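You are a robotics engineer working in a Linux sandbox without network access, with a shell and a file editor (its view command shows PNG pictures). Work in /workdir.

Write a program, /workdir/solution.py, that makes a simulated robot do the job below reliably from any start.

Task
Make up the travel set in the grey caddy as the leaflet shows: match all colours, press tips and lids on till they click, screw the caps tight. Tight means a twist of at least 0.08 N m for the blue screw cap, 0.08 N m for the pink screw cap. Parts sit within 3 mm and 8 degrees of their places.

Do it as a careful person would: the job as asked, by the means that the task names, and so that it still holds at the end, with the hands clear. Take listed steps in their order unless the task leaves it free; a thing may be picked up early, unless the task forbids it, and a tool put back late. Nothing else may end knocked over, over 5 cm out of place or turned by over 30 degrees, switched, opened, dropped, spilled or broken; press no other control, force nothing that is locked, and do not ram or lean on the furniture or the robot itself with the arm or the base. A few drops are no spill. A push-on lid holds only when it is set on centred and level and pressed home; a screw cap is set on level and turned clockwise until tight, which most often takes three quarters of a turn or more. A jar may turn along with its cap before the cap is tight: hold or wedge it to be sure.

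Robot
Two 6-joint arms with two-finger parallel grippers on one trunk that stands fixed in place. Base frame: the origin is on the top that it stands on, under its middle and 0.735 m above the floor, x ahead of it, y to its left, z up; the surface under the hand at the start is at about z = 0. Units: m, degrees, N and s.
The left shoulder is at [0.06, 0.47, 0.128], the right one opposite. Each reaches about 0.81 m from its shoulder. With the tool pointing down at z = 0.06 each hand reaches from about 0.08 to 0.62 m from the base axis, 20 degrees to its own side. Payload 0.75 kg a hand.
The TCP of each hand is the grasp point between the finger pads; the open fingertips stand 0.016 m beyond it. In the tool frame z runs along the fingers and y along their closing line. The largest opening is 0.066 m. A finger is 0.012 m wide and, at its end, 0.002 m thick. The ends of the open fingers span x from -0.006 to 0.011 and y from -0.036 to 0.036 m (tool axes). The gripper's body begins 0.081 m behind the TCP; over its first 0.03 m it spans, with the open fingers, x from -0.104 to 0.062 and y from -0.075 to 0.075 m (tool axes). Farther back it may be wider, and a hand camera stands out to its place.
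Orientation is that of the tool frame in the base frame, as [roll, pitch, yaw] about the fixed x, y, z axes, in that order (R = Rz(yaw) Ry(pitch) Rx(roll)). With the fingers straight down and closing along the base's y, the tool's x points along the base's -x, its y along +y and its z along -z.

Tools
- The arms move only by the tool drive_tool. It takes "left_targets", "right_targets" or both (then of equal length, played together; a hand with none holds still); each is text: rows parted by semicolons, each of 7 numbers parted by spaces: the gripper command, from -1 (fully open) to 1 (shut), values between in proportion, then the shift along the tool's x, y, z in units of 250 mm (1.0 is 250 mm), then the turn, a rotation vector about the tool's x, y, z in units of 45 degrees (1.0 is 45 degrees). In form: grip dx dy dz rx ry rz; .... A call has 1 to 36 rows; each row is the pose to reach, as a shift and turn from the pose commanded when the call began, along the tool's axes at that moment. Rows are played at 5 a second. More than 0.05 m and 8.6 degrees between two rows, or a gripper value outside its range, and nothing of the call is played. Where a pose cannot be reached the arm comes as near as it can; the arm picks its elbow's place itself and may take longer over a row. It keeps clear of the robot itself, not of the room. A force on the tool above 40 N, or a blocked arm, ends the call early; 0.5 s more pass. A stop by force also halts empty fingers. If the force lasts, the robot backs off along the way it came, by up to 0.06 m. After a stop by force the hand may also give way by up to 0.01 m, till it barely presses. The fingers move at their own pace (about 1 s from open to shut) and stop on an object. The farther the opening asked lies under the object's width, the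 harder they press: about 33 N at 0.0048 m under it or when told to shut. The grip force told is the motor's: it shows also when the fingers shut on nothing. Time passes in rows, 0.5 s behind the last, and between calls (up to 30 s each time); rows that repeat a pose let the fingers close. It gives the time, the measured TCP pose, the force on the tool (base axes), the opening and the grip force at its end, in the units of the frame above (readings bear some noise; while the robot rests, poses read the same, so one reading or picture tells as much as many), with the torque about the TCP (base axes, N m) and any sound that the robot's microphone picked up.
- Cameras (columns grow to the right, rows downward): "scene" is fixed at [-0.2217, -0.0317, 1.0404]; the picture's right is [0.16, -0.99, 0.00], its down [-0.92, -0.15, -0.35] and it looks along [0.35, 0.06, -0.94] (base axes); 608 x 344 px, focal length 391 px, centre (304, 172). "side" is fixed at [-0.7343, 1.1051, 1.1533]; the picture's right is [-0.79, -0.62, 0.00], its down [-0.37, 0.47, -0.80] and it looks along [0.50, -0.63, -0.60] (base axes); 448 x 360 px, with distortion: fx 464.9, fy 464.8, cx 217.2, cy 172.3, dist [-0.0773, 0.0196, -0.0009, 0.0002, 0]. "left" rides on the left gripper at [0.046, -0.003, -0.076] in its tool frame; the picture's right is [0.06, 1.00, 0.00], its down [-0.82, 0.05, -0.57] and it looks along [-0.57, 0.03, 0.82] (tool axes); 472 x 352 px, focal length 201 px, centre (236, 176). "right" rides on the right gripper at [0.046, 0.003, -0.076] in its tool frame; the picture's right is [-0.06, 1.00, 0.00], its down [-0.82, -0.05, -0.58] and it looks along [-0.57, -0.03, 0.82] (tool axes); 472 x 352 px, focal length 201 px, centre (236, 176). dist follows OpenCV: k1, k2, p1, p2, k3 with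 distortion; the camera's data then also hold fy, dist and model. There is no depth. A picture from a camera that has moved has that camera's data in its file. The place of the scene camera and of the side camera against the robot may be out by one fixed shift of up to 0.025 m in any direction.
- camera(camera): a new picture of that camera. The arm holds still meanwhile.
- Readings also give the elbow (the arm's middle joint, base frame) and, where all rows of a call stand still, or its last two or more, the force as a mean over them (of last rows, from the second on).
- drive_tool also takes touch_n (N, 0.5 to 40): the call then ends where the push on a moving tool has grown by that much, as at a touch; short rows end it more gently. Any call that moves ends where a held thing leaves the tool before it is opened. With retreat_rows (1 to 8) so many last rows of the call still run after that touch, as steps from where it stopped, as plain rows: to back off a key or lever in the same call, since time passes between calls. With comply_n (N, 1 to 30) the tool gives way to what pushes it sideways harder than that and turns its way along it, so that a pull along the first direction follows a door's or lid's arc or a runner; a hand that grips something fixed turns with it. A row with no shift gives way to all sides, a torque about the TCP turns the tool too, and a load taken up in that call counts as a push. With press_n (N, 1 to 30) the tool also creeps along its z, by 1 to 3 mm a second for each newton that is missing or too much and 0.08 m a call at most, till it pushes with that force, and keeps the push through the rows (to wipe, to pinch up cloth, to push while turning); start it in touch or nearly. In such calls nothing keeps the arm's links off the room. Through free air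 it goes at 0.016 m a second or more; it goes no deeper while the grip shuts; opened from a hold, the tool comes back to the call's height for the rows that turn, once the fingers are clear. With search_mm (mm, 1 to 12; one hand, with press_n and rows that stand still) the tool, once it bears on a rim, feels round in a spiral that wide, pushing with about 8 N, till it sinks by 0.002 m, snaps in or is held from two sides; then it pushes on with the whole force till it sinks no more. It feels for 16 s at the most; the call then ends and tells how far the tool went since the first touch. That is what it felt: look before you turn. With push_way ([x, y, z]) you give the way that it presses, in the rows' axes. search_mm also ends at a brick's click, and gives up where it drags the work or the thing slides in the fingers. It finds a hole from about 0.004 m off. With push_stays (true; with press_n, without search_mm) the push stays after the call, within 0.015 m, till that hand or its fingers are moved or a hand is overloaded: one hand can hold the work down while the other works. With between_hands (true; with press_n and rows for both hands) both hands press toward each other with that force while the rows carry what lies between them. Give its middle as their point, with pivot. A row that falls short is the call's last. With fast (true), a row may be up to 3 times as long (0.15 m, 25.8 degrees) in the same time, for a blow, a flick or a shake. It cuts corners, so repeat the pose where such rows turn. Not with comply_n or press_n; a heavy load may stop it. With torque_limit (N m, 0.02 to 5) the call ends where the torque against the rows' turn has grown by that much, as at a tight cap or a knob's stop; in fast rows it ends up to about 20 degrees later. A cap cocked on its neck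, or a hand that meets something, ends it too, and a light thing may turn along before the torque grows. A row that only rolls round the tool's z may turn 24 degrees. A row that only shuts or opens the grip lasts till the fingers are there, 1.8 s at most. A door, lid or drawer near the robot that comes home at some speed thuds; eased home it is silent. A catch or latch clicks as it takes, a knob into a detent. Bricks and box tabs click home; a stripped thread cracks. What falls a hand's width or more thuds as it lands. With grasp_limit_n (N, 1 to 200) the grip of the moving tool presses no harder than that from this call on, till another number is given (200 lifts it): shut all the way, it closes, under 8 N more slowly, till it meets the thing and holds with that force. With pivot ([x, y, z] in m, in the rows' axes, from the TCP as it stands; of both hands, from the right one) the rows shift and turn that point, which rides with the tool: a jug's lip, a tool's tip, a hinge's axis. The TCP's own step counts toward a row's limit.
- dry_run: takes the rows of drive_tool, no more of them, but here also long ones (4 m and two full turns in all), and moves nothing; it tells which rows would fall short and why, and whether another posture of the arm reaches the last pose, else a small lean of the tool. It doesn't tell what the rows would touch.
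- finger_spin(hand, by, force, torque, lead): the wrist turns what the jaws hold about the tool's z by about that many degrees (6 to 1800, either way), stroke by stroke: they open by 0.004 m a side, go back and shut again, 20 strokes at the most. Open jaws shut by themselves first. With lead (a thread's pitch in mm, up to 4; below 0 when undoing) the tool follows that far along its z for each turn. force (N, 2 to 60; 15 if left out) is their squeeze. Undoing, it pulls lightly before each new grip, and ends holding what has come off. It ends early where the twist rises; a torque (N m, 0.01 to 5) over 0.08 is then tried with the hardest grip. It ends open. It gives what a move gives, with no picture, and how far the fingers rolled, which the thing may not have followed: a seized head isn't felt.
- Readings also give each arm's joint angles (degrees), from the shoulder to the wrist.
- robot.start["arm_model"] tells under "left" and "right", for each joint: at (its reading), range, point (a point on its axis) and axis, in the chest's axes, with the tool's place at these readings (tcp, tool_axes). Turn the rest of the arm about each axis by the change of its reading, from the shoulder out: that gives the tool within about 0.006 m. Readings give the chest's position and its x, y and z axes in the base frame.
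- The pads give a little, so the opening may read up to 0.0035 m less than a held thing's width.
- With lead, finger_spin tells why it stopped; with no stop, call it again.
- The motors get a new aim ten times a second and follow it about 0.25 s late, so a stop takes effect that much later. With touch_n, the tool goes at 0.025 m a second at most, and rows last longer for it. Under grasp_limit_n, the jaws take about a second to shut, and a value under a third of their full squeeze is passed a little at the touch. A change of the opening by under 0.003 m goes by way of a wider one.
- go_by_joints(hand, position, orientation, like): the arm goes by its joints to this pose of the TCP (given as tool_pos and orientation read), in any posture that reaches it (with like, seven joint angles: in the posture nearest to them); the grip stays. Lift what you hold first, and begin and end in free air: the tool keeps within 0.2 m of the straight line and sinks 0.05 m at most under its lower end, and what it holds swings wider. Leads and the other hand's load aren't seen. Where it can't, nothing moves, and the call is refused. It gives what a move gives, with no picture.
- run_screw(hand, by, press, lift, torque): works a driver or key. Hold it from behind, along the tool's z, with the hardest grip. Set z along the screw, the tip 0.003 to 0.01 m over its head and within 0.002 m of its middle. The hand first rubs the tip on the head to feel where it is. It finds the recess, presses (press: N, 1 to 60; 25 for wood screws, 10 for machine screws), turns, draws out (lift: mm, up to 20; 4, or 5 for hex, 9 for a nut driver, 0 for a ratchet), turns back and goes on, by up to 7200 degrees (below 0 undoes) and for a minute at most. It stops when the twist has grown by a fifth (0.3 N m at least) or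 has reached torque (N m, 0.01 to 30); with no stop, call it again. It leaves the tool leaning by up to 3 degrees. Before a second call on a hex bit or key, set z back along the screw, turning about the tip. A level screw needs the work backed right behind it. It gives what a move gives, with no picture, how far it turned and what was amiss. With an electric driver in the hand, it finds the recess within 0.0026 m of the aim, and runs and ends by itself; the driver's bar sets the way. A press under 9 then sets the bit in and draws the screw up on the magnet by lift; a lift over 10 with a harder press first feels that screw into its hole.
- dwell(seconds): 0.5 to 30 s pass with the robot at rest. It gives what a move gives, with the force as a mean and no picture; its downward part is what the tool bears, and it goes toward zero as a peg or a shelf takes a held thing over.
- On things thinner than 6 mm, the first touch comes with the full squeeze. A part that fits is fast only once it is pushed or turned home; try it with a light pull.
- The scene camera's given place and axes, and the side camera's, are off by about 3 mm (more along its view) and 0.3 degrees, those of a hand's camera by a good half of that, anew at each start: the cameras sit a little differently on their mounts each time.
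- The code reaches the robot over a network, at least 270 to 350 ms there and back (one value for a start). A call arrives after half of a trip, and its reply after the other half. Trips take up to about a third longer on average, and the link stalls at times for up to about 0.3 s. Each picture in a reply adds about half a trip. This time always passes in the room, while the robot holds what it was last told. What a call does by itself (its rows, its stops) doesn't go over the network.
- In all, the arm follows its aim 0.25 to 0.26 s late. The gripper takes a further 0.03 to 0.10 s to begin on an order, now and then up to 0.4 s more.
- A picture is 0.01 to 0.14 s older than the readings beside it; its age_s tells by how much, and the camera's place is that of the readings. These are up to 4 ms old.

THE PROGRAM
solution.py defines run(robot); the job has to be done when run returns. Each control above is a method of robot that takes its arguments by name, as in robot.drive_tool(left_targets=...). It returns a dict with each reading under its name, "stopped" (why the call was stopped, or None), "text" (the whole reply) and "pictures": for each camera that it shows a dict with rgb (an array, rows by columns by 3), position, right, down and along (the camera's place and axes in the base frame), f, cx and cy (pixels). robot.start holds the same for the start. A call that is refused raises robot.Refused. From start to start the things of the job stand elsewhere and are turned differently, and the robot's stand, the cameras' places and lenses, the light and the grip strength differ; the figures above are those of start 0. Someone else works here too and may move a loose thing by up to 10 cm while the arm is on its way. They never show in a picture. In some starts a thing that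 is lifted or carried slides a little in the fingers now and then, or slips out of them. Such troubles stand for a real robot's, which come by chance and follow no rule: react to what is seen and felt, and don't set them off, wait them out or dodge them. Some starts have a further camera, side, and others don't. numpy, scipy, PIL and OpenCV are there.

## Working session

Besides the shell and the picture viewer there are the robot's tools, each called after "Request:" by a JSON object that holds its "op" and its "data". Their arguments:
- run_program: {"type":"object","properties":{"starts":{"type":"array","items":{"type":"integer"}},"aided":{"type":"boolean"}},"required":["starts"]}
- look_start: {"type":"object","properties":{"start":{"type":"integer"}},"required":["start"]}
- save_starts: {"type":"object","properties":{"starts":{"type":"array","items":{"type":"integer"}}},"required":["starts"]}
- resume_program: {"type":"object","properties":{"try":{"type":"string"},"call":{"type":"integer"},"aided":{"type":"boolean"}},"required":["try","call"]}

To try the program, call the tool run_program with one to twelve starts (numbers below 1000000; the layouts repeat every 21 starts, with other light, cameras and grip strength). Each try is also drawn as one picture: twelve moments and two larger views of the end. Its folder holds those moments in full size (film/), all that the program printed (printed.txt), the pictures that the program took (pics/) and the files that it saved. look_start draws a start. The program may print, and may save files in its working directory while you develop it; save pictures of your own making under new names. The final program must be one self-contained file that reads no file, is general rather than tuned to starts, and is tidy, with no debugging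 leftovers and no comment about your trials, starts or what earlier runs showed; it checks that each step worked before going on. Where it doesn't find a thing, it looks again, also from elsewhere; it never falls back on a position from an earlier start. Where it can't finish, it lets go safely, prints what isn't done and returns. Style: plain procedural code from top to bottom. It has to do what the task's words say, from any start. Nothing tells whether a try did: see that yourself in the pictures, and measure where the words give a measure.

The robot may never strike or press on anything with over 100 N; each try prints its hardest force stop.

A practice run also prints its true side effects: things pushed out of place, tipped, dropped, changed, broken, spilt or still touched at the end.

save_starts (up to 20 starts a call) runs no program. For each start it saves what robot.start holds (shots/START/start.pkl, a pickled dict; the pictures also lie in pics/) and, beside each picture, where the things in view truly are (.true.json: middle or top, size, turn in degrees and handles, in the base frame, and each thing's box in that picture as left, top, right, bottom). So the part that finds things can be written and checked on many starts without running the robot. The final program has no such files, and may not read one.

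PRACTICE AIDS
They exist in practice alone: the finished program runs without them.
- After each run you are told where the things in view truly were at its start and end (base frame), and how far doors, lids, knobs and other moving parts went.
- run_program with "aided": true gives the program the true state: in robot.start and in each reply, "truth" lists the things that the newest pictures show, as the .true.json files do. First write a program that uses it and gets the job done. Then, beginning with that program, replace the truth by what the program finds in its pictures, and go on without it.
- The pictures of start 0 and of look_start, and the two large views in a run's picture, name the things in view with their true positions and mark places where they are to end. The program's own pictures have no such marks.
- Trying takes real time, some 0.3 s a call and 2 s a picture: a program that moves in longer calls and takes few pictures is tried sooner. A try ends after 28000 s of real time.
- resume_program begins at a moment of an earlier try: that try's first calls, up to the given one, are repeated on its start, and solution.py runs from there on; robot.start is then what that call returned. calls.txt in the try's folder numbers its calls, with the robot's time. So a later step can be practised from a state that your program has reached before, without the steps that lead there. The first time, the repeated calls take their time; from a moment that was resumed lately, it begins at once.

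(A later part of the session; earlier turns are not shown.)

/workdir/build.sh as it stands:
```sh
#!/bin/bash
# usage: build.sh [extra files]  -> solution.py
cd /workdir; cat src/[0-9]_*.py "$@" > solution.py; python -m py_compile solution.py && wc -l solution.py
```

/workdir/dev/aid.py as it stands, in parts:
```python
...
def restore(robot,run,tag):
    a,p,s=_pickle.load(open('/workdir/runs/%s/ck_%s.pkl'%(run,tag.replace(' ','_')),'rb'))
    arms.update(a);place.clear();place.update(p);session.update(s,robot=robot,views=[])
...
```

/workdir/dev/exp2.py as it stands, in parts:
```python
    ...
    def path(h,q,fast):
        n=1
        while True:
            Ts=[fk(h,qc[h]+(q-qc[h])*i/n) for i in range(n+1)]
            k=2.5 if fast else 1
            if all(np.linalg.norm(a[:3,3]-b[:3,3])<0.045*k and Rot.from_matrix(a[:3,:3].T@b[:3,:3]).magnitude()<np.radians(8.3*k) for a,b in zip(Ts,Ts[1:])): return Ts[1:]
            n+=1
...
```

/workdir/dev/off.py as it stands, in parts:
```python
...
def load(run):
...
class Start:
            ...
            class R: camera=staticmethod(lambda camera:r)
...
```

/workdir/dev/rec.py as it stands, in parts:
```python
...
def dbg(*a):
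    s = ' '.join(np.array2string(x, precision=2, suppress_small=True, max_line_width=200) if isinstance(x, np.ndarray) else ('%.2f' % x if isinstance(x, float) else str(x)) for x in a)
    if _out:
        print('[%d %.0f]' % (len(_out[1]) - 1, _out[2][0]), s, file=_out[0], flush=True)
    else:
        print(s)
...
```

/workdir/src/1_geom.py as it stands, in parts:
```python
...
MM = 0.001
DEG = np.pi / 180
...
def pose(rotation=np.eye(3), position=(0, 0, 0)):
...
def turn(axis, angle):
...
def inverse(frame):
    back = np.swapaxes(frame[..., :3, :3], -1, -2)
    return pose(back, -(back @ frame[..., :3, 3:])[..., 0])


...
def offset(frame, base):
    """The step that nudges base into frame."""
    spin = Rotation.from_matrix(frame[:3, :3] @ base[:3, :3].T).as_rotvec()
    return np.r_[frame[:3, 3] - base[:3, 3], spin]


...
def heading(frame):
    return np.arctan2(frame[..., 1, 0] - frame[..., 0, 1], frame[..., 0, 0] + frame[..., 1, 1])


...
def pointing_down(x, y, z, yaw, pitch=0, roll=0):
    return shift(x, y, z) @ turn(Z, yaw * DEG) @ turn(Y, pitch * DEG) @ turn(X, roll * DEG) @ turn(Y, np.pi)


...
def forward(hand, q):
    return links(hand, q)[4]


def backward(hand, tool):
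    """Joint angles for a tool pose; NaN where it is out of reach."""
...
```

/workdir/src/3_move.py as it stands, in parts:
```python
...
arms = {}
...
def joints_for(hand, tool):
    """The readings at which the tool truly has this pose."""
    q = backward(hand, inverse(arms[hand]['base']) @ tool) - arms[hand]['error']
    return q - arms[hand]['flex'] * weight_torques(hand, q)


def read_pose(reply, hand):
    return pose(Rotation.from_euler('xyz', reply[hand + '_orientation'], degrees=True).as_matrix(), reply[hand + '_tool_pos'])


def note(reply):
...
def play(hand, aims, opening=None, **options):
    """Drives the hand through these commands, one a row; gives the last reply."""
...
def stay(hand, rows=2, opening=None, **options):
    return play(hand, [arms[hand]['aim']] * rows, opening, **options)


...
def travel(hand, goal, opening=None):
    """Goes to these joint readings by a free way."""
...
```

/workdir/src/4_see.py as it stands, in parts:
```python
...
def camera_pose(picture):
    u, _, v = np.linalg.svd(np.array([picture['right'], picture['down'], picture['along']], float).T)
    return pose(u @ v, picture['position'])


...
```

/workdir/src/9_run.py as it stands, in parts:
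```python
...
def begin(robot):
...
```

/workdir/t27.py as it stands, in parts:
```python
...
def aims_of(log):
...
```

```bash
cd /workdir && cut -c1-200 runs/009_start1/dbg.txt runs/009_start2/dbg.txt | grep -v np.float; cat > dev/last.py <<'E'
import sys,glob,cv2,numpy as np
# last.py run n [cols] [x0 y0 x1 y1 scale]: the last n pictures of a run
f=sorted(glob.glob('runs/%s/pics/*.png'%sys.argv[1]));n=sys.argv[2]
f=f[-int(n):] if ',' not in n else [g for k in n.split(',') if k for g in f if int(g.split('/')[-1].split('_')[0])==int(k)]
cols=int(sys.argv[3]) if len(sys.argv)>3 else 3
b=[int(a) for a in sys.argv[4:8]] or [0,0,472,352];sc=float(sys.argv[8]) if len(sys.argv)>8 else 1
ims=[cv2.resize(cv2.resize(cv2.imread(g),(472,352))[b[1]:b[3],b[0]:b[2]],None,fx=sc,fy=sc,interpolation=cv2.INTER_CUBIC) for g in f]
for i,g in zip(ims,f): cv2.putText(i,g.split('/')[-1][:-4],(2,12),0,0.45,(0,0,255))
while len(ims)%cols: ims.append(ims[0]*0)
cv2.imwrite('v/a.png',np.vstack([np.hstack(ims[i:i+cols]) for i in range(0,len(ims),cols)]))
E
python dev/last.py 009_start1 6 3 126 0 346 220 2
```

```text
[34 53] CHECKPOINT survey call 34
[36 62]   loose blue bottle 0.93 92.27 [ 0.51  0.01 -0.83 -0.14  0.39  0.42]
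[38 64]   loose blue bottle 0.96 199.50 [-0.01 -0.14 -0.16  0.03 -0.03 -0.02]
[39 66]     trim [-1.71 -0.46 -0.96] [ 0.07  0.07 -0.81] [ 0.39 -0.36  0.11  0.19  0.21 -0.12]
[40 67]     trim [ 0.95  0.31 -0.12] [ 0.31 -0.66  0.27] [ 0.39 -0.28  0.11 -0.15  0.3   0.34]
[41 68]     trim [-0.43 -0.69 -0.02] [-0.08 -0.3  -0.31] [ 0.39 -0.28  0.11  0.11  0.05 -0.13]
[42 69]     trim [ 0.21 -0.22  0.08] [ 0.16 -0.49  0.18] [ 0.39 -0.28  0.11 -0.    0.1   0.15]
[43 69]   loose blue bottle 0.95 304.64 [ 0.08 -0.01  0.09  0.05  0.06  0.03]
[44 71]   gripped 24.80
[44 71]   pinch at [ 5.45 -0.98  8.67]
[46 73]   held blue bottle 0.85 102.02 [ 0.35 -0.11  0.03  0.45 -0.09 -0.29]
[48 77]   caddy 0.93 202.23 [ 0.33  0.12  0.06  0.07 -0.21 -0.  ]
[48 77]   held blue bottle 0.93 111.18 [ 2.92 -1.16 -0.39  0.14  0.09  0.08]
[48 77]     trim [  1.99   0.01 -11.32] [ 0.01 -0.16 -0.09] [0. 0. 0. 0. 0. 0.]
[49 79]     trim [-0.22 -0.13  0.8 ] [ 0.36  0.13 -0.03] [ 0.    0.29 -0.62  0.05  0.72 -0.06]
[50 79]   caddy 0.89 213.78 [-0.16  0.25  0.2   0.02 -0.08 -0.01]
[50 79]   held blue bottle 0.95 114.14 [ 0.05 -0.11 -0.09  0.11 -0.07  0.58]
[50 79]     trim [ 0.65  1.78 -6.94] [ 0.44 -0.01  0.62] [ 0.    0.29 -0.62  0.05  0.72 -0.06]
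[51 80]     trim [-0.65 -1.59  1.42] [-0.56 -0.14  0.14] [ 0.13 -0.01 -0.43  0.04  0.25  0.22]
[52 82]     trim [-0.28  0.15  1.45] [-0.16 -0.25 -0.46] [ 0.13 -0.21 -0.43  0.06  0.33 -0.22]
[53 83]     trim [ 0.31  1.69 -2.03] [ 0.23 -0.35  0.33] [ 0.13 -0.12 -0.43 -0.06  0.29  0.14]
[54 84]     trim [-0.32 -0.41  0.43] [-0.46 -0.24 -0.17] [ 0.13 -0.2  -0.43  0.03  0.18 -0.04]
[56 85]   caddy 0.90 221.98 [-0.03 -0.16 -0.17 -0.04  0.2  -0.02]
[56 85]   held blue bottle 0.89 106.64 [ 0.02 -0.07 -0.05  0.01 -0.01  0.36]
[56 85]     trim [ 0.7   1.89 -0.01] [-0.3   0.02  0.22] [ 0.13 -0.27 -0.43  0.11  0.15 -0.21]
[57 87]     trim [-1.51  2.3  -2.27] [ 0.51  0.42 -0.42] [ 0.13 -0.14 -0.18  0.08  0.36 -0.49]
[58 88]     trim [ 0.73 -1.1   0.19] [-0.4  -0.15  0.67] [ 0.13 -0.11 -0.18 -0.05  0.19  0.23]
[59 90]     trim [-0.4 -0.7 -0. ] [-0.29  0.14 -0.22] [ 0.13 -0.11 -0.18  0.08  0.04 -0.02]
[60 91]     trim [-0.42  0.55 -0.19] [ 0.01  0.14 -0.02] [ 0.13 -0.11 -0.18  0.15  0.17 -0.07]
[61 92] CHECKPOINT over blue bottle call 61
[61 92]   rel [-1.97 -1.18  2.42 -0.15  0.6  -0.28]
[62 94]   after step rel [ 1.63  0.69 -0.12  0.23 -0.11  0.12] [-0.8  4.8  3.8]
[63 94] real 113 cpu 7
[34 56] CHECKPOINT survey call 34
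[36 63]   loose blue bottle 0.86 90.57 [ 0.43  0.11 -0.6   0.48 -0.38  0.29]
[38 65]   loose blue bottle 0.87 191.80 [ 0.21  0.11 -0.1  -0.08  0.01  0.06]
[39 67]     trim [-0.3  -0.7  -0.08] [-0.09 -0.06  0.08] [ 0.24 -0.21  0.12  0.   -0.1   0.2 ]
[40 68]     trim [ 0.23 -0.49  0.31] [-0.1  -0.2  -0.02] [ 0.24 -0.21  0.12 -0.02 -0.25  0.2 ]
[41 70]     trim [0.22 0.04 0.2 ] [ 0.04 -0.21 -0.02] [ 0.24 -0.25  0.12 -0.1  -0.25  0.2 ]
[42 70]   loose blue bottle 0.89 304.95 [ 0.   -0.01 -0.04 -0.04  0.02  0.05]
[43 72]   gripped 24.80
[43 72]   pinch at [ 1.71 -0.61  9.31]
[45 74]   held blue bottle 0.83 93.79 [-0.46 -1.25  0.05 -1.3   0.04  0.  ]
[47 78]   caddy 0.87 193.83 [-0.03  0.18  0.26  0.09 -0.17  0.07]
[47 78]   held blue bottle 0.96 101.29 [-0.54 -0.49  0.33  0.09  0.29 -0.37]
[47 78]     trim [ -0.44   2.8  -13.78] [ 0.   -0.46 -0.48] [0. 0. 0. 0. 0. 0.]
[48 80]     trim [-0.2   0.8  -0.22] [ 0.26 -0.25 -0.17] [ 0.16  0.02 -0.   -0.31  0.17  0.09]
[49 80]   caddy 0.92 203.88 [ 0.49 -0.06  0.01  0.03 -0.11  0.02]
[49 80]   held blue bottle 0.96 99.72 [ 0.08 -0.05 -0.14  0.11 -0.1   0.22]
[49 80]     trim [-0.76  2.57 -8.53] [ 0.41 -0.47  0.1 ] [ 0.16  0.02 -0.   -0.31  0.17  0.09]
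[50 82]     trim [-0.09 -0.58 -0.13] [-0.03  0.03  0.06] [ 0.17  0.12 -0.13 -0.27  0.19  0.14]
[51 83]     trim [ 0.04 -1.63  0.38] [-0.33  0.02 -0.34] [ 0.17  0.12 -0.13 -0.17 -0.18 -0.24]
[52 84]     trim [-0.01  0.21  0.37] [0.08 0.04 0.26] [ 0.17  0.06 -0.13 -0.16 -0.15  0.  ]
[53 86]     trim [-0.11  0.69  0.16] [0.18 0.04 0.16] [ 0.17  0.01 -0.13 -0.16 -0.03  0.18]
[55 87]   caddy 0.91 214.45 [-0.04  0.09 -0.14  0.04 -0.04  0.  ]
[55 87]   held blue bottle 0.89 99.77 [-0.06 -0.04  0.05  0.15  0.05  0.33]
[55 87]     trim [-1.2   2.6  -0.26] [ 0.3  -0.17  0.5 ] [ 0.17  0.01 -0.13 -0.16  0.24  0.36]
[56 89]     trim [ 1.55 -3.59  2.22] [-1.11 -0.52 -0.3 ] [ 0.17 -0.04 -0.13 -0.06 -0.11 -0.12]
[57 90]     trim [0.96 1.58 1.06] [0.16 0.35 0.59] [-0.15 -0.17 -0.13  0.26  0.24  0.06]
[58 91]     trim [ 0.03 -0.58  0.38] [-0.26  0.52 -0.01] [-0.15 -0.2  -0.13  0.22  0.16  0.09]
[59 92]     trim [ 0.9   0.1  -0.14] [-0.05  0.33 -0.11] [-0.15 -0.17 -0.13  0.22  0.15  0.09]
[60 94] CHECKPOINT over blue bottle call 60
[60 94]   rel [ 0.06 -0.3   2.34  0.43  0.01  0.01]
[61 96]   after step rel [ 0.13 -0.23 -0.97  0.45  0.31  0.01] [-0.7  2.9  2.8]
[62 96] real 111 cpu 6
```

View /workdir/v/a.png

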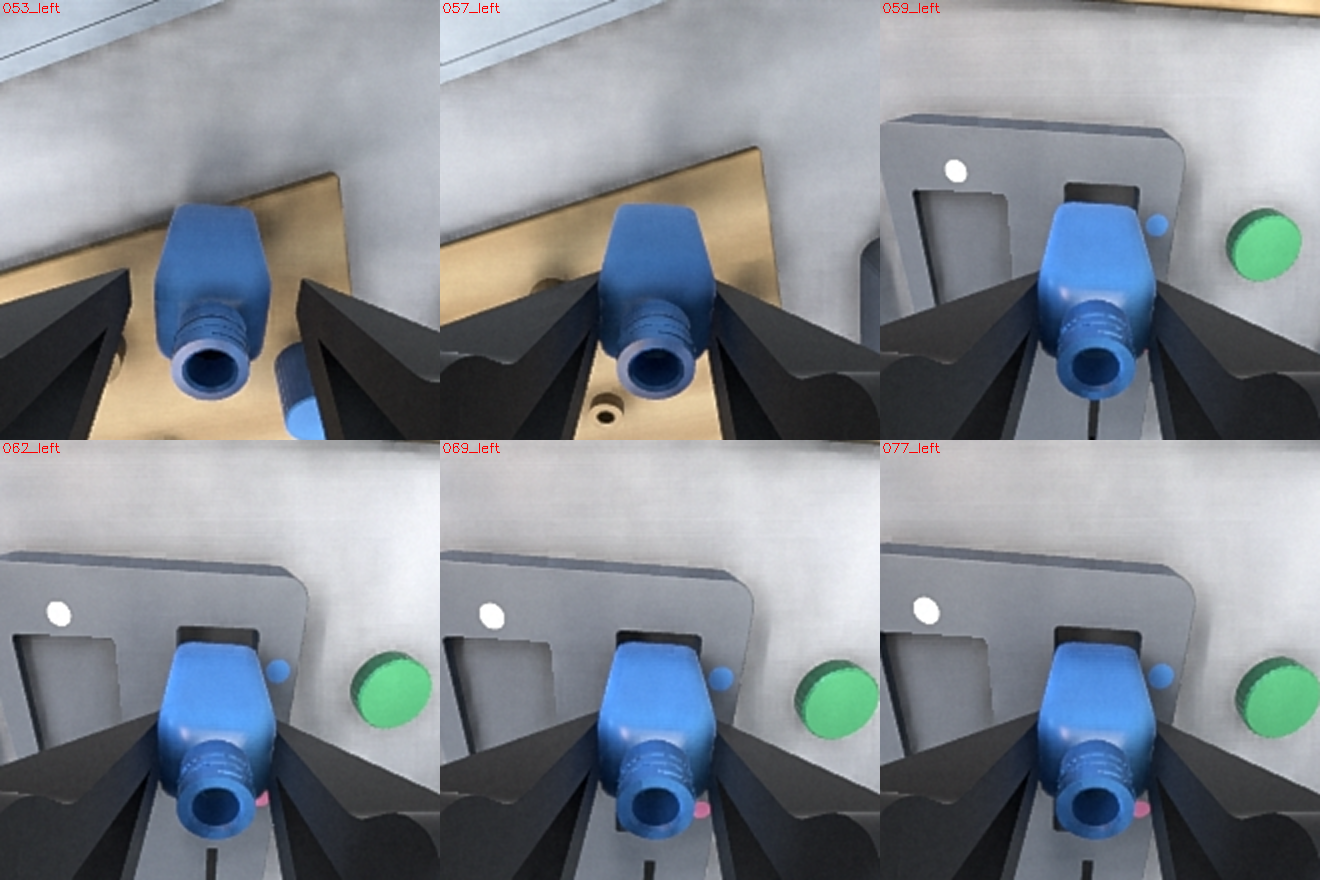

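```bash
cd /workdir && cat > t30.py <<'E'
import sys,re;sys.path.insert(0,'dev')
from t27 import *
run=sys.argv[1];a,b=int(sys.argv[2]),int(sys.argv[3])
log,ref=pickle.load(open('runs/'+run+'/log.pkl','rb'))
R_={i:(h,A,q0,q) for i,h,A,q0,q in aims_of(log)}
ref=None
for i in range(a,b+1):
    n,k,r=log[i]
    if i in R_:
        h,A,q0,q=R_[i]
        if ref is None: ref=q
        print(i,r['t'],len(A)-1,'aim',(A[-1]-ref)/DEG,'q',(q-ref)/DEG)
    elif n=='camera':
        p=r['pictures'][k['camera']];q=backward(h,camera_pose(p)@inverse(arms[h]['given mount']))
        print(i,'pic',p.get('age_s'),' '*42,'q',(q-ref)/DEG)
print(ref/DEG)
E
python t30.py 009_start1 49 63; python t30.py 009_start2 50 62
```

```text
49 78.7 3 aim [-0.3  -0.15 -0.79 -0.07  0.6  -0.46] q [0. 0. 0. 0. 0. 0.]
50 pic 0.049                                            q [ 0.18  0.27 -0.42 -0.05  0.14  0.11]
51 80.5 2 aim [-0.19  0.6  -0.61 -0.23  0.09  1.04] q [-0.02  1.05 -0.01 -0.15 -0.03  0.43]
52 81.7 2 aim [ 0.11 -0.78 -0.99  0.24 -0.16  1.12] q [-0.04  1.06 -0.04  0.06 -0.38  0.95]
53 83.0 2 aim [ 0.08 -0.96 -1.02  0.31  0.19 -0.15] q [-0.02  0.79 -0.3   0.25 -0.22  0.11]
54 84.2 2 aim [ 0.11  0.49 -1.29 -0.1   0.46  1.04] q [-0.02  1.13 -0.36 -0.02  0.16  0.68]
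55 85.4 2 aim [ 0.11 -0.77 -1.34  0.24  0.16  0.06] q [-0.03  1.15 -0.44  0.01  0.13  0.67]
56 pic 0.048                                            q [ 0.16  1.38 -0.79 -0.05  0.14  0.83]
57 87.2 2 aim [ 0.29 -1.09 -0.46 -0.33 -0.48  1.33] q [ 0.02  0.69 -0.11 -0.29 -0.72  1.42]
58 88.5 2 aim [ 0.15  0.39 -0.84  0.17  0.24  0.03] q [ 0.02  0.94 -0.01  0.1  -0.07  0.19]
59 89.7 2 aim [ 0.15 -0.78 -0.75 -0.21 -0.27  1.55] q [ 0.02  0.92 -0.03 -0.17 -0.19  1.17]
60 91.0 2 aim [ 0.15 -0.3  -0.76  0.17 -0.41  0.49] q [ 0.02  0.9  -0.03 -0.1  -0.46  0.96]
61 92.2 2 aim [ 0.15  0.24 -0.77  0.24 -0.04  0.45] q [ 0.07  0.89 -0.05  0.06  0.22  0.65]
62 93.9 4 aim [ 0.2   1.1  -0.79 -0.18 -0.97  1.31] q [ 0.05  1.16  0.01 -0.18 -0.87  1.12]
63 pic 0.019                                            q [ 0.23  1.43 -0.45 -0.23 -0.73  1.28]
[ 77.4   25.19  81.85  -1.05  72.85 -13.84]
50 81.7 3 aim [ 0.47 -0.31 -0.3  -0.39  0.07  0.54] q [0. 0. 0. 0. 0. 0.]
51 83.0 2 aim [ 0.17 -0.59 -0.68 -0.1  -0.06  0.59] q [ 0.01  0.08 -0.02 -0.05  0.24  0.43]
52 84.3 2 aim [ 0.18 -1.48 -0.7  -0.02 -0.41 -0.58] q [ 0.02  0.09 -0.05  0.02 -0.14 -0.18]
53 85.5 2 aim [ 0.19 -1.53 -0.73 -0.2  -0.1   0.49] q [ 0.01  0.09 -0.09  0.04 -0.2  -0.1 ]
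54 86.8 2 aim [ 0.18 -1.34 -0.77 -0.18  0.07  0.65] q [ 0.01  0.03 -0.04  0.06 -0.29 -0.11]
55 pic 0.118                                            q [-0.1   0.36 -0.61  0.08 -0.05 -0.24]
56 88.6 2 aim [ 0.06 -0.03 -1.29  0.18  0.93  0.99] q [ 0.04  0.45 -0.24  0.12  0.93  0.7 ]
57 89.9 2 aim [ 0.56 -1.63 -0.35 -0.34 -0.29  0.02] q [ 0.41  0.18 -0.06 -0.48 -0.41  0.36]
58 91.1 2 aim [ 0.26 -1.76 -0.73 -0.64  0.31  1.49] q [ 0.38  0.08 -0.02 -0.75  0.03  1.01]
59 92.4 2 aim [ 0.23 -1.8  -0.7  -0.4  -0.05  0.81] q [ 0.38  0.   -0.01 -0.51 -0.08  1.03]
60 93.8 2 aim [ 0.23 -0.86 -0.68 -0.61 -0.06  0.67] q [ 0.36 -0.   -0.04 -0.61 -0.06  0.95]
61 95.5 4 aim [ 0.21  0.16 -0.71 -0.78 -0.33  1.52] q [ 0.38  0.46 -0.13 -0.66 -0.13  0.98]
62 pic 0.112                                            q [ 0.25  0.77 -0.67 -0.56  0.03  0.79]
[ 77.82  25.91  82.53  -0.14  72.29 -10.58]
```

```bash
cd /workdir && cat > t31.py <<'E'
import sys,re;sys.path.insert(0,'dev')
from t27 import *
log,ref=pickle.load(open('runs/009_start1/log.pkl','rb'))
for i,h,A,q0,q in aims_of(log):
    if 49<=i: r=log[i][2];print(i,'aim',A[-1]/DEG,'ik-coarse',q/DEG-np.delete(r[h+'_joint angles'],2),r[h+'_tool_pos'],r[h+'_orientation'])
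for run in('009_start1','007_start10'):
  log,ref=pickle.load(open('runs/'+run+'/log.pkl','rb'));S.begin(Start(log))
  for i,(n,k,r) in enumerate(log[:70]):
    if n=='camera' and i>34 and k['camera']=='left':
        p=r['pictures']['left'];T=read_pose(log[i-1][2],'left');C=camera_pose(p);M=inverse(T)@C
        print(i,M[:3,3]*1000,offset(M,arms['left']['given mount'])[3:]/DEG,'world',(C[:3,3]-(T@arms['left']['given mount'])[:3,3])*1000,round(heading(T@turn(X,np.pi))/DEG))
  print(arms['left']['given mount'][:3,3]*1000,p['position'],p['right'])
E
python t31.py
```

```text
49 aim [ 77.1   25.05  81.06  -1.12  73.45 -14.3 ] ik-coarse [-0.   -0.01  0.05 -0.05 -0.05  0.06] [0.1657, 0.0133, 0.0864] [179.0, -0.1, 88.5]
51 aim [ 77.2   25.79  81.25  -1.28  72.95 -12.8 ] ik-coarse [-0.02  0.04  0.05  0.   -0.08 -0.01] [0.1662, 0.0141, 0.0779] [179.1, -1.1, 88.9]
52 aim [ 77.5   24.41  80.87  -0.81  72.69 -12.72] ik-coarse [-0.05  0.05  0.02  0.01 -0.02  0.01] [0.166, 0.0127, 0.0779] [179.2, -0.7, 89.5]
53 aim [ 77.48  24.23  80.84  -0.74  73.05 -13.99] ik-coarse [-0.02 -0.01 -0.05  0.    0.03  0.07] [0.1654, 0.0115, 0.0814] [179.3, -0.3, 88.7]
54 aim [ 77.51  25.68  80.57  -1.15  73.31 -12.8 ] ik-coarse [-0.02  0.03 -0.1   0.03  0.01  0.04] [0.166, 0.013, 0.0789] [179.2, -1.0, 89.2]
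55 aim [ 77.5   24.43  80.52  -0.81  73.02 -13.78] ik-coarse [-0.03  0.04 -0.09 -0.04  0.08  0.03] [0.1661, 0.0125, 0.0792] [179.2, -0.9, 89.2]
57 aim [ 77.69  24.1   81.39  -1.38  72.37 -12.51] ik-coarse [ 0.02  0.08 -0.15 -0.04  0.13  0.08] [0.167, 0.011, 0.0813] [178.7, 0.0, 89.8]
58 aim [ 77.55  25.58  81.01  -0.88  73.1  -13.81] ik-coarse [ 0.02  0.03 -0.06 -0.05  0.08  0.05] [0.1651, 0.0136, 0.0788] [179.3, -0.9, 88.7]
59 aim [ 77.55  24.41  81.11  -1.26  72.58 -12.29] ik-coarse [ 0.02  0.02 -0.07 -0.02  0.06  0.03] [0.1661, 0.0133, 0.079] [179.0, -0.8, 89.6]
60 aim [ 77.55  24.89  81.09  -0.88  72.44 -13.35] ik-coarse [ 0.02 -0.01 -0.08  0.05 -0.01 -0.08] [0.1661, 0.0123, 0.0792] [179.0, -0.5, 89.4]
61 aim [ 77.54  25.43  81.09  -0.81  72.82 -13.39] ik-coarse [ 0.07 -0.02  0.   -0.09  0.07  0.01] [0.1647, 0.0143, 0.0794] [179.3, -1.1, 89.1]
62 aim [ 77.59  26.29  81.07  -1.24  71.88 -12.53] ik-coarse [ 0.05 -0.05  0.06 -0.03 -0.02 -0.02] [0.1663, 0.0113, 0.0769] [178.9, -0.4, 89.5]
36 [ 45.29  -2.08 -75.08] [-0.12 -0.01  0.07] world [-2.69  0.04  0.03] -21
38 [ 45.51  -2.18 -74.81] [-0.09 -0.09  0.06] world [-2.45  0.06 -0.24] -21
43 [ 45.32  -1.92 -74.85] [-0.08 -0.06  0.06] world [-2.72 -0.13 -0.17] -21
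46 [ 45.29  -1.92 -75.01] [-0.1   0.02  0.08] world [-2.74 -0.11 -0.01] -21
48 [ 45.95  -3.92 -74.95] [-0.11 -0.05  0.05] world [-0.96 -1.83 -0.16] 89
50 [ 46.11  -3.9  -75.  ] [-0.05 -0.    0.08] world [-0.94 -1.68 -0.1 ] 88
56 [ 46.11  -4.08 -74.85] [-0.08 -0.09  0.05] world [-1.1  -1.68 -0.27] 89
63 [ 45.98  -3.96 -75.07] [-0.05 -0.03  0.03] world [-0.97 -1.83 -0.04] 89
[ 47.81  -3.   -75.08] [0.16 0.06 0.15] [1.   0.05 0.02]
37 [ 46.74  -2.49 -74.55] [ 0.03 -0.09 -0.  ] world [-0.51  0.69 -0.86] -136
40 [ 47.32  -3.61 -75.46] [0.06 0.06 0.02] world [-0.27 -0.24  0.09] 149
43 [ 47.64  -2.16 -75.63] [ 0.08 -0.03  0.07] world [-1.18  0.35  0.05] -127
46 [ 46.09  -1.4  -75.48] [ 0.11 -0.08  0.04] world [-2.17 -0.09 -0.57] -54
49 [ 46.1   -3.71 -75.33] [ 0.06  0.03 -0.03] world [-0.32 -1.21  0.11] 95
52 [ 47.62  -3.48 -75.24] [ 0.09 -0.    0.05] world [-0.35 -0.11 -0.12] 168
55 [ 46.23  -3.86 -75.37] [0.1  0.04 0.  ] world [ 0.5  -0.99 -0.47] 144
58 [ 45.96  -3.85 -75.18] [ 0.13 -0.   -0.04] world [-1.23 -0.7   0.27] 55
61 [ 47.75  -3.52 -75.67] [ 0.08 -0.03  0.01] world [-0.58 -0.29  0.03] -179
64 [ 46.16  -3.79 -74.86] [0.11 0.04 0.01] world [-0.06 -1.08 -0.73] 117
67 [ 47.18  -3.67 -75.84] [0.06 0.   0.08] world [-0.38 -0.28  0.49] 147
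[ 47.28  -3.29 -75.28] [0.15 0.36 0.09] [0.48 0.87 0.08]
```

```bash
cd /workdir && cat > dev/x2.py <<'E'

def experiment(robot):
    restore(robot,'009_start1','survey');note(robot.start)
    hand='left';arm=arms[hand]
    travel(hand,joints_for(hand,pointing_down(0.165,0.013,0.12,-90)));stay(hand,5)
    a0=arm['aim'].copy();q0=arm['q'].copy()
    def go(d,rows=2):
        r=play(hand,[a0+d*DEG]*rows);dbg('aim',d,'q',(arm['q']-q0)/DEG,np.delete(r[hand+'_joint angles'],2))
    d=np.zeros(6)
    for k in range(3): go(d)
    for j,st,n in((4,0.1,7),(3,0.1,7),(0,0.15,7),(1,0.25,7)):
        for s in(1,-1):
            for k in range(n): d[j]+=s*st;go(d)
    for k in range(3): go(d,10)
E
./build.sh dev/rec.py dev/aid.py dev/x2.py; grep -n "" runs/009_start1/calls.txt | sed -n '33,37p' | cut -c1-100
```

```text
1136 solution.py
33:33 49.2 s camera
34:34 53.4 s drive_tool
35:35 61.6 s drive_tool
36:36 62.0 s camera
37:37 63.8 s drive_tool
```

Request:
{"op": "resume_program", "data": {"try": "009_start1", "call": 34, "aided": true}}

```text
start 1: the program ran to its end; ended at 139 s after 64 calls; force stops 0; side effects: none; picture: runs/010_start1/film.png
truly, at the start (base frame, m): travel caddy middle [0.14, -0.04, 0.014], turned -90.0 degrees; blue dropper bottle middle [0.23, 0.122, 0.041], turned 160.0 degrees; pink dropper bottle middle [-0.036, 0.183, 0.033], turned -28.0 degrees; flat lens case middle [0.023, -0.208, 0.012], turned -138.0 degrees; pocket mirror middle [0.214, -0.271, 0.037], turned -79.0 degrees; lens applicator middle [0.205, 0.175, 0.038], turned -90.0 degrees; blue dropper tip middle [0.168, 0.222, 0.02], turned -150.0 degrees; blue screw cap middle [0.173, 0.102, 0.024], turned 53.0 degrees; pink dropper tip middle [0.05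, 0.331, 0.012], turned 135.0 degrees; pink screw cap middle [0.211, 0.254, 0.024], turned -35.0 degrees; white press lid middle [-0.004, -0.35, 0.006], turned 178.0 degrees; green press lid middle [0.237, 0.002, 0.006], turned 152.0 degrees; travel set leaflet middle [0.382, -0.03, 0.133], turned -91.0 degrees; first travel set parts board middle [0.14, 0.175, 0.01], turned -90.0 degrees; second travel set parts board middle [0.149, -0.284, 0.011], turned -79.0 degrees
truly, at the end (base frame, m): travel caddy middle [0.14, -0.04, 0.014], turned -90.0 degrees; blue dropper bottle middle [0.23, 0.122, 0.041], turned 160.0 degrees; pink dropper bottle middle [-0.036, 0.183, 0.033], turned -28.0 degrees; flat lens case middle [0.023, -0.208, 0.012], turned -138.0 degrees; pocket mirror middle [0.214, -0.271, 0.037], turned -79.0 degrees; lens applicator middle [0.205, 0.175, 0.038], turned -90.0 degrees; blue dropper tip middle [0.168, 0.222, 0.02], turned -150.0 degrees; blue screw cap middle [0.173, 0.102, 0.024], turned 53.0 degrees; pink dropper tip middle [0.05, 0.331, 0.012], turned 135.0 degrees; pink screw cap middle [0.211, 0.254, 0.024], turned -35.0 degrees; white press lid middle [-0.004, -0.35, 0.006], turned 178.0 degrees; green press lid middle [0.237, 0.002, 0.006], turned 152.0 degrees; first travel set parts board middle [0.14, 0.175, 0.01], turned -90.0 degrees; travel set leaflet middle [0.382, -0.03, 0.133], turned -91.0 degrees; second travel set parts board middle [0.149, -0.284, 0.011], turned -79.0 degrees
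```

```bash
cd /workdir && cut -c1-150 runs/010_start1/dbg.txt | sed 's/\[ */[/g; s/  */ /g' | cut -d' ' -f3-16
```

```text
aim [0. 0. 0. 0. 0. 0.] q [-0.01 -0.03 0.03 0.03 -0.1 -0.01]
aim [0. 0. 0. 0. 0. 0.] q [0.04 -0.02 -0.03 0.03 -0.05 0.03]
aim [0. 0. 0. 0. 0. 0.] q [0.04 0.02 -0.1 0.03 -0.02 0.04]
aim [0. 0. 0. 0. 0.1 0. ] q [0.04 0.04 -0.13 0.03 -0.01
aim [0. 0. 0. 0. 0.2 0. ] q [0.05 -0.01 -0.03 0.05 -0.16
aim [0. 0. 0. 0. 0.3 0. ] q [0.1 -0.03 0.34 0.03 -0.41
aim [0. 0. 0. 0. 0.4 0. ] q [0.11 -0.05 0.39 0.03 -0.44
aim [0. 0. 0. 0. 0.5 0. ] q [0.12 -0.06 0.68 0.07 -0.5
aim [0. 0. 0. 0. 0.6 0. ] q [0.14 -0.01 0.62 0.05 -0.39
aim [0. 0. 0. 0. 0.7 0. ] q [0.29 0. 0.65 -0.15 -0.07
aim [0. 0. 0. 0. 0.6 0. ] q [0.3 -0.01 0.65 -0.15 -0.06
aim [0. 0. 0. 0. 0.5 0. ] q [0.32 0.01 0.6 -0.17 0.07
aim [0. 0. 0. 0. 0.4 0. ] q [0.32 -0.03 0.62 -0.15 -0.01
aim [0. 0. 0. 0. 0.3 0. ] q [0.34 -0.04 0.62 -0.15 0.
aim [0. 0. 0. 0. 0.2 0. ] q [0.32 -0.06 0.58 -0.12 -0.45
aim [0. 0. 0. 0. 0.1 0. ] q [0.35 -0.07 0.6 -0.12 -0.46
aim [0. 0. 0. 0. 0. 0.] q [0.35 -0.09 0.63 -0.12 -0.47 0.28]
aim [0. 0. 0. 0.1 0. 0. ] q [0.37 -0.07 0.58 -0.14 -0.34
aim [0. 0. 0. 0.2 0. 0. ] q [0.38 -0.07 0.56 0.08 -0.37
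aim [0. 0. 0. 0.3 0. 0. ] q [0.4 -0.06 0.52 0.08 -0.34
aim [0. 0. 0. 0.4 0. 0. ] q [0.4 -0.06 0.51 0.08 -0.32
aim [0. 0. 0. 0.5 0. 0. ] q [0.41 -0.05 0.47 0.08 -0.3
aim [0. 0. 0. 0.6 0. 0. ] q [0.35 -0.1 0.56 0.42 -0.46
aim [0. 0. 0. 0.7 0. 0. ] q [0.36 -0.09 0.53 0.42 -0.44
aim [0. 0. 0. 0.6 0. 0. ] q [0.37 -0.07 0.48 0.42 -0.41
aim [0. 0. 0. 0.5 0. 0. ] q [0.4 -0.1 0.52 0.35 -0.55
aim [0. 0. 0. 0.4 0. 0. ] q [0.43 -0.08 0.48 0.38 -0.61
aim [0. 0. 0. 0.3 0. 0. ] q [0.43 -0.08 0.48 0.38 -0.61
aim [0. 0. 0. 0.2 0. 0. ] q [0.43 -0.08 0.49 0.38 -0.63
aim [0. 0. 0. 0.1 0. 0. ] q [0.44 -0.1 0.53 0.38 -0.64
aim [0. 0. 0. 0. 0. 0.] q [0.44 -0.09 0.47 0.12 -0.03 0.22]
aim [0.15 0. 0. 0. 0. 0. ] q [0.45 -0.08 0.42 0.12 -0.
aim [0.3 0. 0. 0. 0. 0. ] q [0.46 -0.07 0.39 0.12 0.02
aim [0.45 0. 0. 0. 0. 0. ] q [0.84 -0.07 0.39 -0.12 -0.25
aim [0.6 0. 0. 0. 0. 0. ] q [0.97 -0.1 0.44 -0.12 -0.26
aim [0.75 0. 0. 0. 0. 0. ] q [1.07 -0.1 0.4 -0.17 -0.03
aim [0.9 0. 0. 0. 0. 0. ] q [1.13 -0.12 0.39 -0.15 -0.1
aim [1.05 0. 0. 0. 0. 0. ] q [1.22 -0.06 0.27 -0.14 -0.04
aim [0.9 0. 0. 0. 0. 0. ] q [1.24 -0.03 0.2 -0.15 -0.
aim [0.75 0. 0. 0. 0. 0. ] q [1.24 -0.01 0.17 -0.15 0.01
aim [0.6 0. 0. 0. 0. 0. ] q [1.24 -0.01 0.17 -0.15 0.01
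aim [0.45 0. 0. 0. 0. 0. ] q [1.25 0.01 0.12 -0.15 0.04
aim [0.3 0. 0. 0. 0. 0. ] q [1.18 -0.07 0.29 0.15 -0.39
aim [0.15 0. 0. 0. 0. 0. ] q [1.02 -0.01 0.23 0.15 -0.39
aim [-0. 0. 0. 0. 0. 0.] q [0.86 -0.01 0.23 0.15 -0.39 0.13]
aim [-0. 0.25 0. 0. 0. 0. ] q [0.88 -0.07 0.48 0.11 -0.8
aim [-0. 0.5 0. 0. 0. 0. ] q [0.87 -0.02 0.46 0.13 -0.51
aim [-0. 0.75 0. 0. 0. 0. ] q [0.88 -0.02 0.47 0.05 -0.65
aim [-0. 1. 0. 0. 0. 0.] q [0.86 0.46 0.51 -0.12 -0.49 0.29]
aim [-0. 1.25 0. 0. 0. 0. ] q [0.85 0.61 0.47 -0.17 -0.4
aim [-0. 1.5 0. 0. 0. 0. ] q [0.83 0.6 0.59 -0.12 -0.7
aim [-0. 1.75 0. 0. 0. 0. ] q [0.84 1.09 0.48 0.04 -0.53
aim [-0. 1.5 0. 0. 0. 0. ] q [0.8 1.09 0.51 0.11 -0.43
aim [-0. 1.25 0. 0. 0. 0. ] q [0.81 1.05 0.57 0.09 -0.36
aim [-0. 1. 0. 0. 0. 0.] q [0.84 1.1 0.47 -0.13 -0.26 0.37]
aim [-0. 0.75 0. 0. 0. 0. ] q [0.83 1.08 0.48 -0.13 -0.26
aim [-0. 0.5 0. 0. 0. 0. ] q [0.79 1.05 0.5 -0.08 -0.03
aim [-0. 0.25 0. 0. 0. 0. ] q [0.77 0.84 0.52 -0.13 -0.46
aim [-0. 0. 0. 0. 0. 0.] q [0.76 0.8 0.49 -0.08 -0.17 0.28]
aim [-0. 0. 0. 0. 0. 0.] q [0.78 0.75 0.42 -0.15 -0.18 0.31]
aim [-0. 0. 0. 0. 0. 0.] q [0.76 0.72 0.34 -0.12 -0.16 0.39]
aim [-0. 0. 0. 0. 0. 0.] q [0.73 0.61 0.4 -0.1 -0.21 0.36]
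real 80 cpu 0
```

```bash
cd /workdir && cat > t32.py <<'E'
import sys,re;sys.path.insert(0,'dev')
from t27 import *
log,ref=pickle.load(open('runs/010_start1/log.pkl','rb'))
T=pose();T0=read_pose(log[2][2],'left')
for i,(n,k,r) in enumerate(log):
    if i<3: continue
    row=np.array(k['left_targets'].split(';')[-1].split(),float)
    T=T@pose(R.from_rotvec(row[4:]*45,degrees=True).as_matrix(),row[1:4]*0.25)
    u=[MM]*3+[DEG]*3
    if i<34 or i>46: print(i,'cmd',np.round(offset(T0@T,T0)/u,1),'got',np.round(offset(read_pose(r,'left'),T0)/u,1),np.delete(r['left_joint angles'],2))
E
python t32.py | sed 's/\[ */[/g; s/  */ /g'
```

```text
3 cmd [0. 0. 0. 0. 0. 0.] got [0. -0.2 0.1 -0.1 0. -0. ] [76.6 24.3 76.7 0. 79.9 -14.8]
4 cmd [0. 0. 0. 0. 0. 0.] got [-0.3 -0.4 0.3 -0.1 0. -0. ] [76.6 24.3 76.7 0. 79.9 -14.8]
5 cmd [0. 0. 0. 0. 0. 0.] got [-0.3 -0.6 0.3 -0.1 0. -0. ] [76.6 24.4 76.6 0. 79.9 -14.8]
6 cmd [-0.1 0.3 0. 0.1 0. 0. ] got [-0.3 -0.7 0.3 -0.1 0. -0. ] [76.6 24.4 76.6 0. 79.9 -14.8]
7 cmd [-0.2 0.7 0. 0.2 0. 0. ] got [-0.4 -0.8 0.2 -0.2 0. -0. ] [76.6 24.4 76.7 0. 79.8 -14.8]
8 cmd [-0.2 1. 0. 0.3 0.1 0. ] got [-0.9 -0.1 -1.5 -0.1 0. -0.1] [76.6 24.4 77. 0. 79.5 -14.8]
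9 cmd [-0.3 1.4 0. 0.4 0.1 0. ] got [-1. 0. -1.6 -0.1 0. -0.1] [76.6 24.3 77.1 0. 79.5 -14.8]
10 cmd [-0.4 1.7 0. 0.5 0.1 0. ] got [-1.5 1. -3. 0.1 0.1 -0.1] [76.7 24.3 77.4 0. 79.4 -14.8]
11 cmd [-0.5 2. 0. 0.6 0.1 0. ] got [-1.6 1.1 -3.1 0.2 0.1 -0.1] [76.7 24.3 77.4 0. 79.4 -14.8]
12 cmd [-0.6 2.4 0.1 0.7 0.2 0. ] got [-2.4 2.2 -3.3 0.6 -0. -0.1] [76.8 24.3 77.4 -0.2 79.8 -14.6]
13 cmd [-0.5 2. 0. 0.6 0.1 0. ] got [-2.5 2.2 -3.2 0.6 -0. -0.1] [76.8 24.3 77.4 -0.2 79.8 -14.6]
14 cmd [-0.4 1.7 0. 0.5 0.1 0. ] got [-2.6 2.4 -3.1 0.7 -0. -0.1] [76.8 24.3 77.4 -0.2 79.9 -14.6]
15 cmd [-0.3 1.4 0. 0.4 0.1 0. ] got [-2.7 2.2 -2.9 0.6 -0. -0.1] [76.9 24.3 77.3 -0.2 79.9 -14.6]
16 cmd [-0.2 1. 0. 0.3 0.1 0. ] got [-2.8 2.2 -2.8 0.6 -0. -0.2] [76.9 24.3 77.3 -0.2 80. -14.6]
17 cmd [-0.2 0.7 0. 0.2 0. 0. ] got [-2.4 0.5 -2.5 0.1 -0.1 -0.1] [76.9 24.3 77.3 -0.2 79.5 -14.5]
18 cmd [-0.1 0.3 0. 0.1 0. 0. ] got [-2.6 0.5 -2.5 0.1 -0.1 -0.1] [76.9 24.3 77.3 -0.2 79.4 -14.5]
19 cmd [-0. 0. -0. 0. -0. -0.] got [-2.7 0.6 -2.5 0.1 -0.1 -0.1] [76.9 24.3 77.3 -0.2 79.4 -14.5]
20 cmd [-0.3 -0.1 -0. -0. 0.1 0. ] got [-2.8 0.8 -2.4 0.2 -0.1 -0.1] [76.9 24.3 77.3 -0.2 79.5 -14.5]
21 cmd [-0.7 -0.2 -0. -0. 0.2 0. ] got [-3.6 0.4 -2.3 0.1 0.1 -0.1] [76.9 24.3 77.3 0.1 79.5 -14.5]
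22 cmd [-1. -0.2 0. -0.1 0.3 0.1] got [-3.7 0.3 -2.2 0.1 0.1 -0.1] [76.9 24.3 77.3 0.1 79.5 -14.5]
23 cmd [-1.3 -0.3 0. -0.1 0.4 0.1] got [-3.7 0.3 -2.1 0.1 0.1 -0.1] [76.9 24.3 77.3 0.1 79.5 -14.5]
24 cmd [-1.7 -0.4 0. -0.1 0.5 0.1] got [-3.8 0.2 -2. 0.1 0.1 -0.1] [76.9 24.3 77.3 0.1 79.5 -14.5]
25 cmd [-2. -0.5 0. -0.1 0.6 0.1] got [-4.4 -0.1 -2.1 -0.1 0.4 -0.1] [76.9 24.3 77.2 0.3 79.5 -14.5]
26 cmd [-2.3 -0.6 0. -0.2 0.7 0.1] got [-4.5 -0.2 -2. -0.1 0.4 -0.1] [77. 24.3 77.2 0.3 79.5 -14.5]
27 cmd [-2. -0.5 0. -0.1 0.6 0.1] got [-4.5 -0.3 -1.9 -0.1 0.4 -0.1] [77. 24.3 77.2 0.3 79.5 -14.5]
28 cmd [-1.7 -0.4 0. -0.1 0.5 0.1] got [-4.5 -0.6 -1.9 -0.2 0.3 -0.1] [77. 24.3 77.2 0.3 79.4 -14.5]
29 cmd [-1.3 -0.3 0. -0.1 0.4 0.1] got [-4.7 -1.1 -1.8 -0.3 0.3 -0.1] [77. 24.3 77.2 0.3 79.3 -14.5]
30 cmd [-1. -0.2 0. -0.1 0.3 0.1] got [-4.7 -1.1 -1.8 -0.3 0.3 -0.1] [77. 24.3 77.2 0.3 79.3 -14.5]
31 cmd [-0.7 -0.2 -0. -0. 0.2 0. ] got [-4.7 -1.1 -1.9 -0.3 0.3 -0.1] [77. 24.3 77.2 0.3 79.3 -14.5]
32 cmd [-0.3 -0.1 -0. -0. 0.1 0. ] got [-4.8 -1. -1.9 -0.3 0.3 -0.1] [77. 24.3 77.2 0.3 79.3 -14.5]
33 cmd [-0. 0. -0. 0. 0. 0.] got [-4.4 1. -1.6 0.3 0.2 -0.2] [77. 24.3 77.2 0.1 79.9 -14.6]
47 cmd [-0. 0. -0. 0. 0. 0.] got [-7.3 -2. -1.1 -0.2 0.1 -0.7] [77.4 24.3 77. 0.1 79.4 -14.7]
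48 cmd [-0. 0.1 -2.1 0.2 0.1 0. ] got [-7.2 -2.3 -1.9 -0.4 0. -0.7] [77.4 24.3 77.2 0.1 79.1 -14.7]
49 cmd [-0. 0.1 -4.1 0.5 0.1 0. ] got [-7.4 -1.4 -2.2 -0.1 0.1 -0.7] [77.4 24.3 77.2 0.1 79.4 -14.7]
50 cmd [-0. 0.2 -6.2 0.7 0.2 0. ] got [-7.2 -1.8 -2.3 -0.2 0. -0.7] [77.4 24.3 77.2 0.1 79.2 -14.7]
51 cmd [-0.1 0.3 -8.2 1. 0.2 0. ] got [-6.6 -0.8 -6.4 0.5 -0. -0.6] [77.4 24.8 77.2 -0.2 79.4 -14.5]
52 cmd [-0.1 0.4 -10.3 1.2 0.3 0. ] got [-6.4 -0.6 -7.4 0.7 -0. -0.6] [77.4 24.9 77.2 -0.2 79.4 -14.5]
53 cmd [-0.1 0.5 -12.3 1.5 0.3 0. ] got [-6.3 -1.1 -7.9 0.5 -0. -0.6] [77.4 25. 77.2 -0.2 79.2 -14.5]
54 cmd [-0.1 0.6 -14.4 1.7 0.4 0. ] got [-7. -1. -11.4 1. 0.3 -0.7] [77.4 25.4 77.3 0. 79.3 -14.6]
55 cmd [-0.1 0.5 -12.3 1.5 0.3 0. ] got [-7. -0.5 -11.5 1.1 0.4 -0.7] [77.4 25.4 77.3 0. 79.5 -14.6]
56 cmd [-0.1 0.4 -10.3 1.2 0.3 0. ] got [-7.1 0. -11.5 1.2 0.4 -0.6] [77.4 25.4 77.3 0. 79.5 -14.6]
57 cmd [-0.1 0.3 -8.2 1. 0.2 0. ] got [-6.6 0. -11.4 1.3 0.2 -0.5] [77.3 25.4 77.2 -0.2 79.6 -14.4]
58 cmd [-0. 0.2 -6.2 0.7 0.2 0. ] got [-6.5 0.1 -11.3 1.3 0.2 -0.5] [77.3 25.4 77.2 -0.2 79.6 -14.4]
59 cmd [-0. 0.1 -4.1 0.5 0.1 0. ] got [-6.6 1. -11.1 1.5 0.3 -0.5] [77.3 25.4 77.2 -0.2 79.9 -14.4]
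60 cmd [-0. 0.1 -2.1 0.2 0.1 0. ] got [-5.9 -0.4 -9.5 0.9 0.1 -0.5] [77.3 25.2 77.2 -0.2 79.5 -14.4]
61 cmd [-0. 0. -0. 0. 0. 0.] got [-6.2 0.4 -9. 1.1 0.2 -0.5] [77.3 25.2 77.2 -0.2 79.7 -14.4]
62 cmd [-0. 0. -0. 0. 0. 0.] got [-6. 0.1 -8.3 1. 0.1 -0.5] [77.3 25.1 77.1 -0.2 79.7 -14.5]
63 cmd [-0. 0. -0. 0. 0. 0.] got [-5.9 -0.2 -7.6 0.9 0.1 -0.4] [77.3 25.1 77.1 -0.2 79.7 -14.5]
64 cmd [-0. 0. -0. 0. 0. 0.] got [-5.8 -0.1 -7. 0.8 0.1 -0.4] [77.3 25. 77.1 -0.2 79.7 -14.5]
```

```bash
cd /workdir && cat > dev/x2.py <<'E'

def experiment(robot):
    restore(robot,'009_start1','survey');note(robot.start)
    hand='left';arm=arms[hand]
    travel(hand,joints_for(hand,pointing_down(0.165,0.013,0.12,-90)));stay(hand,5)
    a0=arm['aim'].copy()
    def gj(d,like=True):
        a=a0+d*DEG;tool=forward(hand,a);k={'like':np.insert(a/DEG,2,0).tolist()} if like else {}
        r=note(robot.go_by_joints(hand=hand,position=tool[:3,3].tolist(),orientation=Rotation.from_matrix(tool[:3,:3]).as_euler('xyz',degrees=True).tolist(),**k))
        arm['aim']=a;dbg('gj',d[[0,1,3,4]],'q',(arm['q']-a0)/DEG)
    def go(d,rows=2,**k):
        r=play(hand,[a0+d*DEG]*rows,**k);dbg('row',d[[0,1,3,4]],'q',(arm['q']-a0)/DEG)
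    d=np.zeros(6);gj(d);robot.dwell(seconds=20);gj(d)
    for j,st,n in((4,0.1,5),(3,0.1,4),(1,0.3,4)):
        for s in(1,-1):
            for k in range(n): d[j]+=s*st;gj(d)
    for j,st,n in((4,1,3),(3,1,2)):
        for s in(1,-1):
            for k in range(n): d[j]+=s*st;go(d)
E
./build.sh dev/rec.py dev/aid.py dev/x2.py
```

```text
1141 solution.py
```

Request:
{"op": "resume_program", "data": {"try": "009_start1", "call": 34, "aided": true}}

```text
start 1: the program ran to its end; ended at 120 s after 41 calls; force stops 0; side effects: none; picture: runs/011_start1/film.png
truly, at the start (base frame, m): travel caddy middle [0.14, -0.04, 0.014], turned -90.0 degrees; blue dropper bottle middle [0.23, 0.122, 0.041], turned 160.0 degrees; pink dropper bottle middle [-0.036, 0.183, 0.033], turned -28.0 degrees; flat lens case middle [0.023, -0.208, 0.012], turned -138.0 degrees; pocket mirror middle [0.214, -0.271, 0.037], turned -79.0 degrees; lens applicator middle [0.205, 0.175, 0.038], turned -90.0 degrees; blue dropper tip middle [0.168, 0.222, 0.02], turned -150.0 degrees; blue screw cap middle [0.173, 0.102, 0.024], turned 53.0 degrees; pink dropper tip middle [0.05, 0.331, 0.012], turned 135.0 degrees; pink screw cap middle [0.211, 0.254, 0.024], turned -35.0 degrees; white press lid middle [-0.004, -0.35, 0.006], turned 178.0 degrees; green press lid middle [0.237, 0.002, 0.006], turned 152.0 degrees; travel set leaflet middle [0.382, -0.03, 0.133], turned -91.0 degrees; first travel set parts board middle [0.14, 0.175, 0.01], turned -90.0 degrees; second travel set parts board middle [0.149, -0.284, 0.011], turned -79.0 degrees
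truly, at the end (base frame, m): travel caddy middle [0.14, -0.04, 0.014], turned -90.0 degrees; blue dropper bottle middle [0.23, 0.122, 0.041], turned 160.0 degrees; pink dropper bottle middle [-0.036, 0.183, 0.033], turned -28.0 degrees; flat lens case middle [0.023, -0.208, 0.012], turned -138.0 degrees; pocket mirror middle [0.214, -0.271, 0.037], turned -79.0 degrees; lens applicator middle [0.205, 0.175, 0.038], turned -90.0 degrees; blue dropper tip middle [0.168, 0.222, 0.02], turned -150.0 degrees; blue screw cap middle [0.173, 0.102, 0.024], turned 53.0 degrees; pink dropper tip middle [0.05, 0.331, 0.012], turned 135.0 degrees; pink screw cap middle [0.211, 0.254, 0.024], turned -35.0 degrees; white press lid middle [-0.004, -0.35, 0.006], turned 178.0 degrees; green press lid middle [0.237, 0.002, 0.006], turned 152.0 degrees; first travel set parts board middle [0.14, 0.175, 0.01], turned -90.0 degrees; travel set leaflet middle [0.382, -0.03, 0.133], turned -91.0 degrees; second travel set parts board middle [0.149, -0.284, 0.011], turned -79.0 degrees
```

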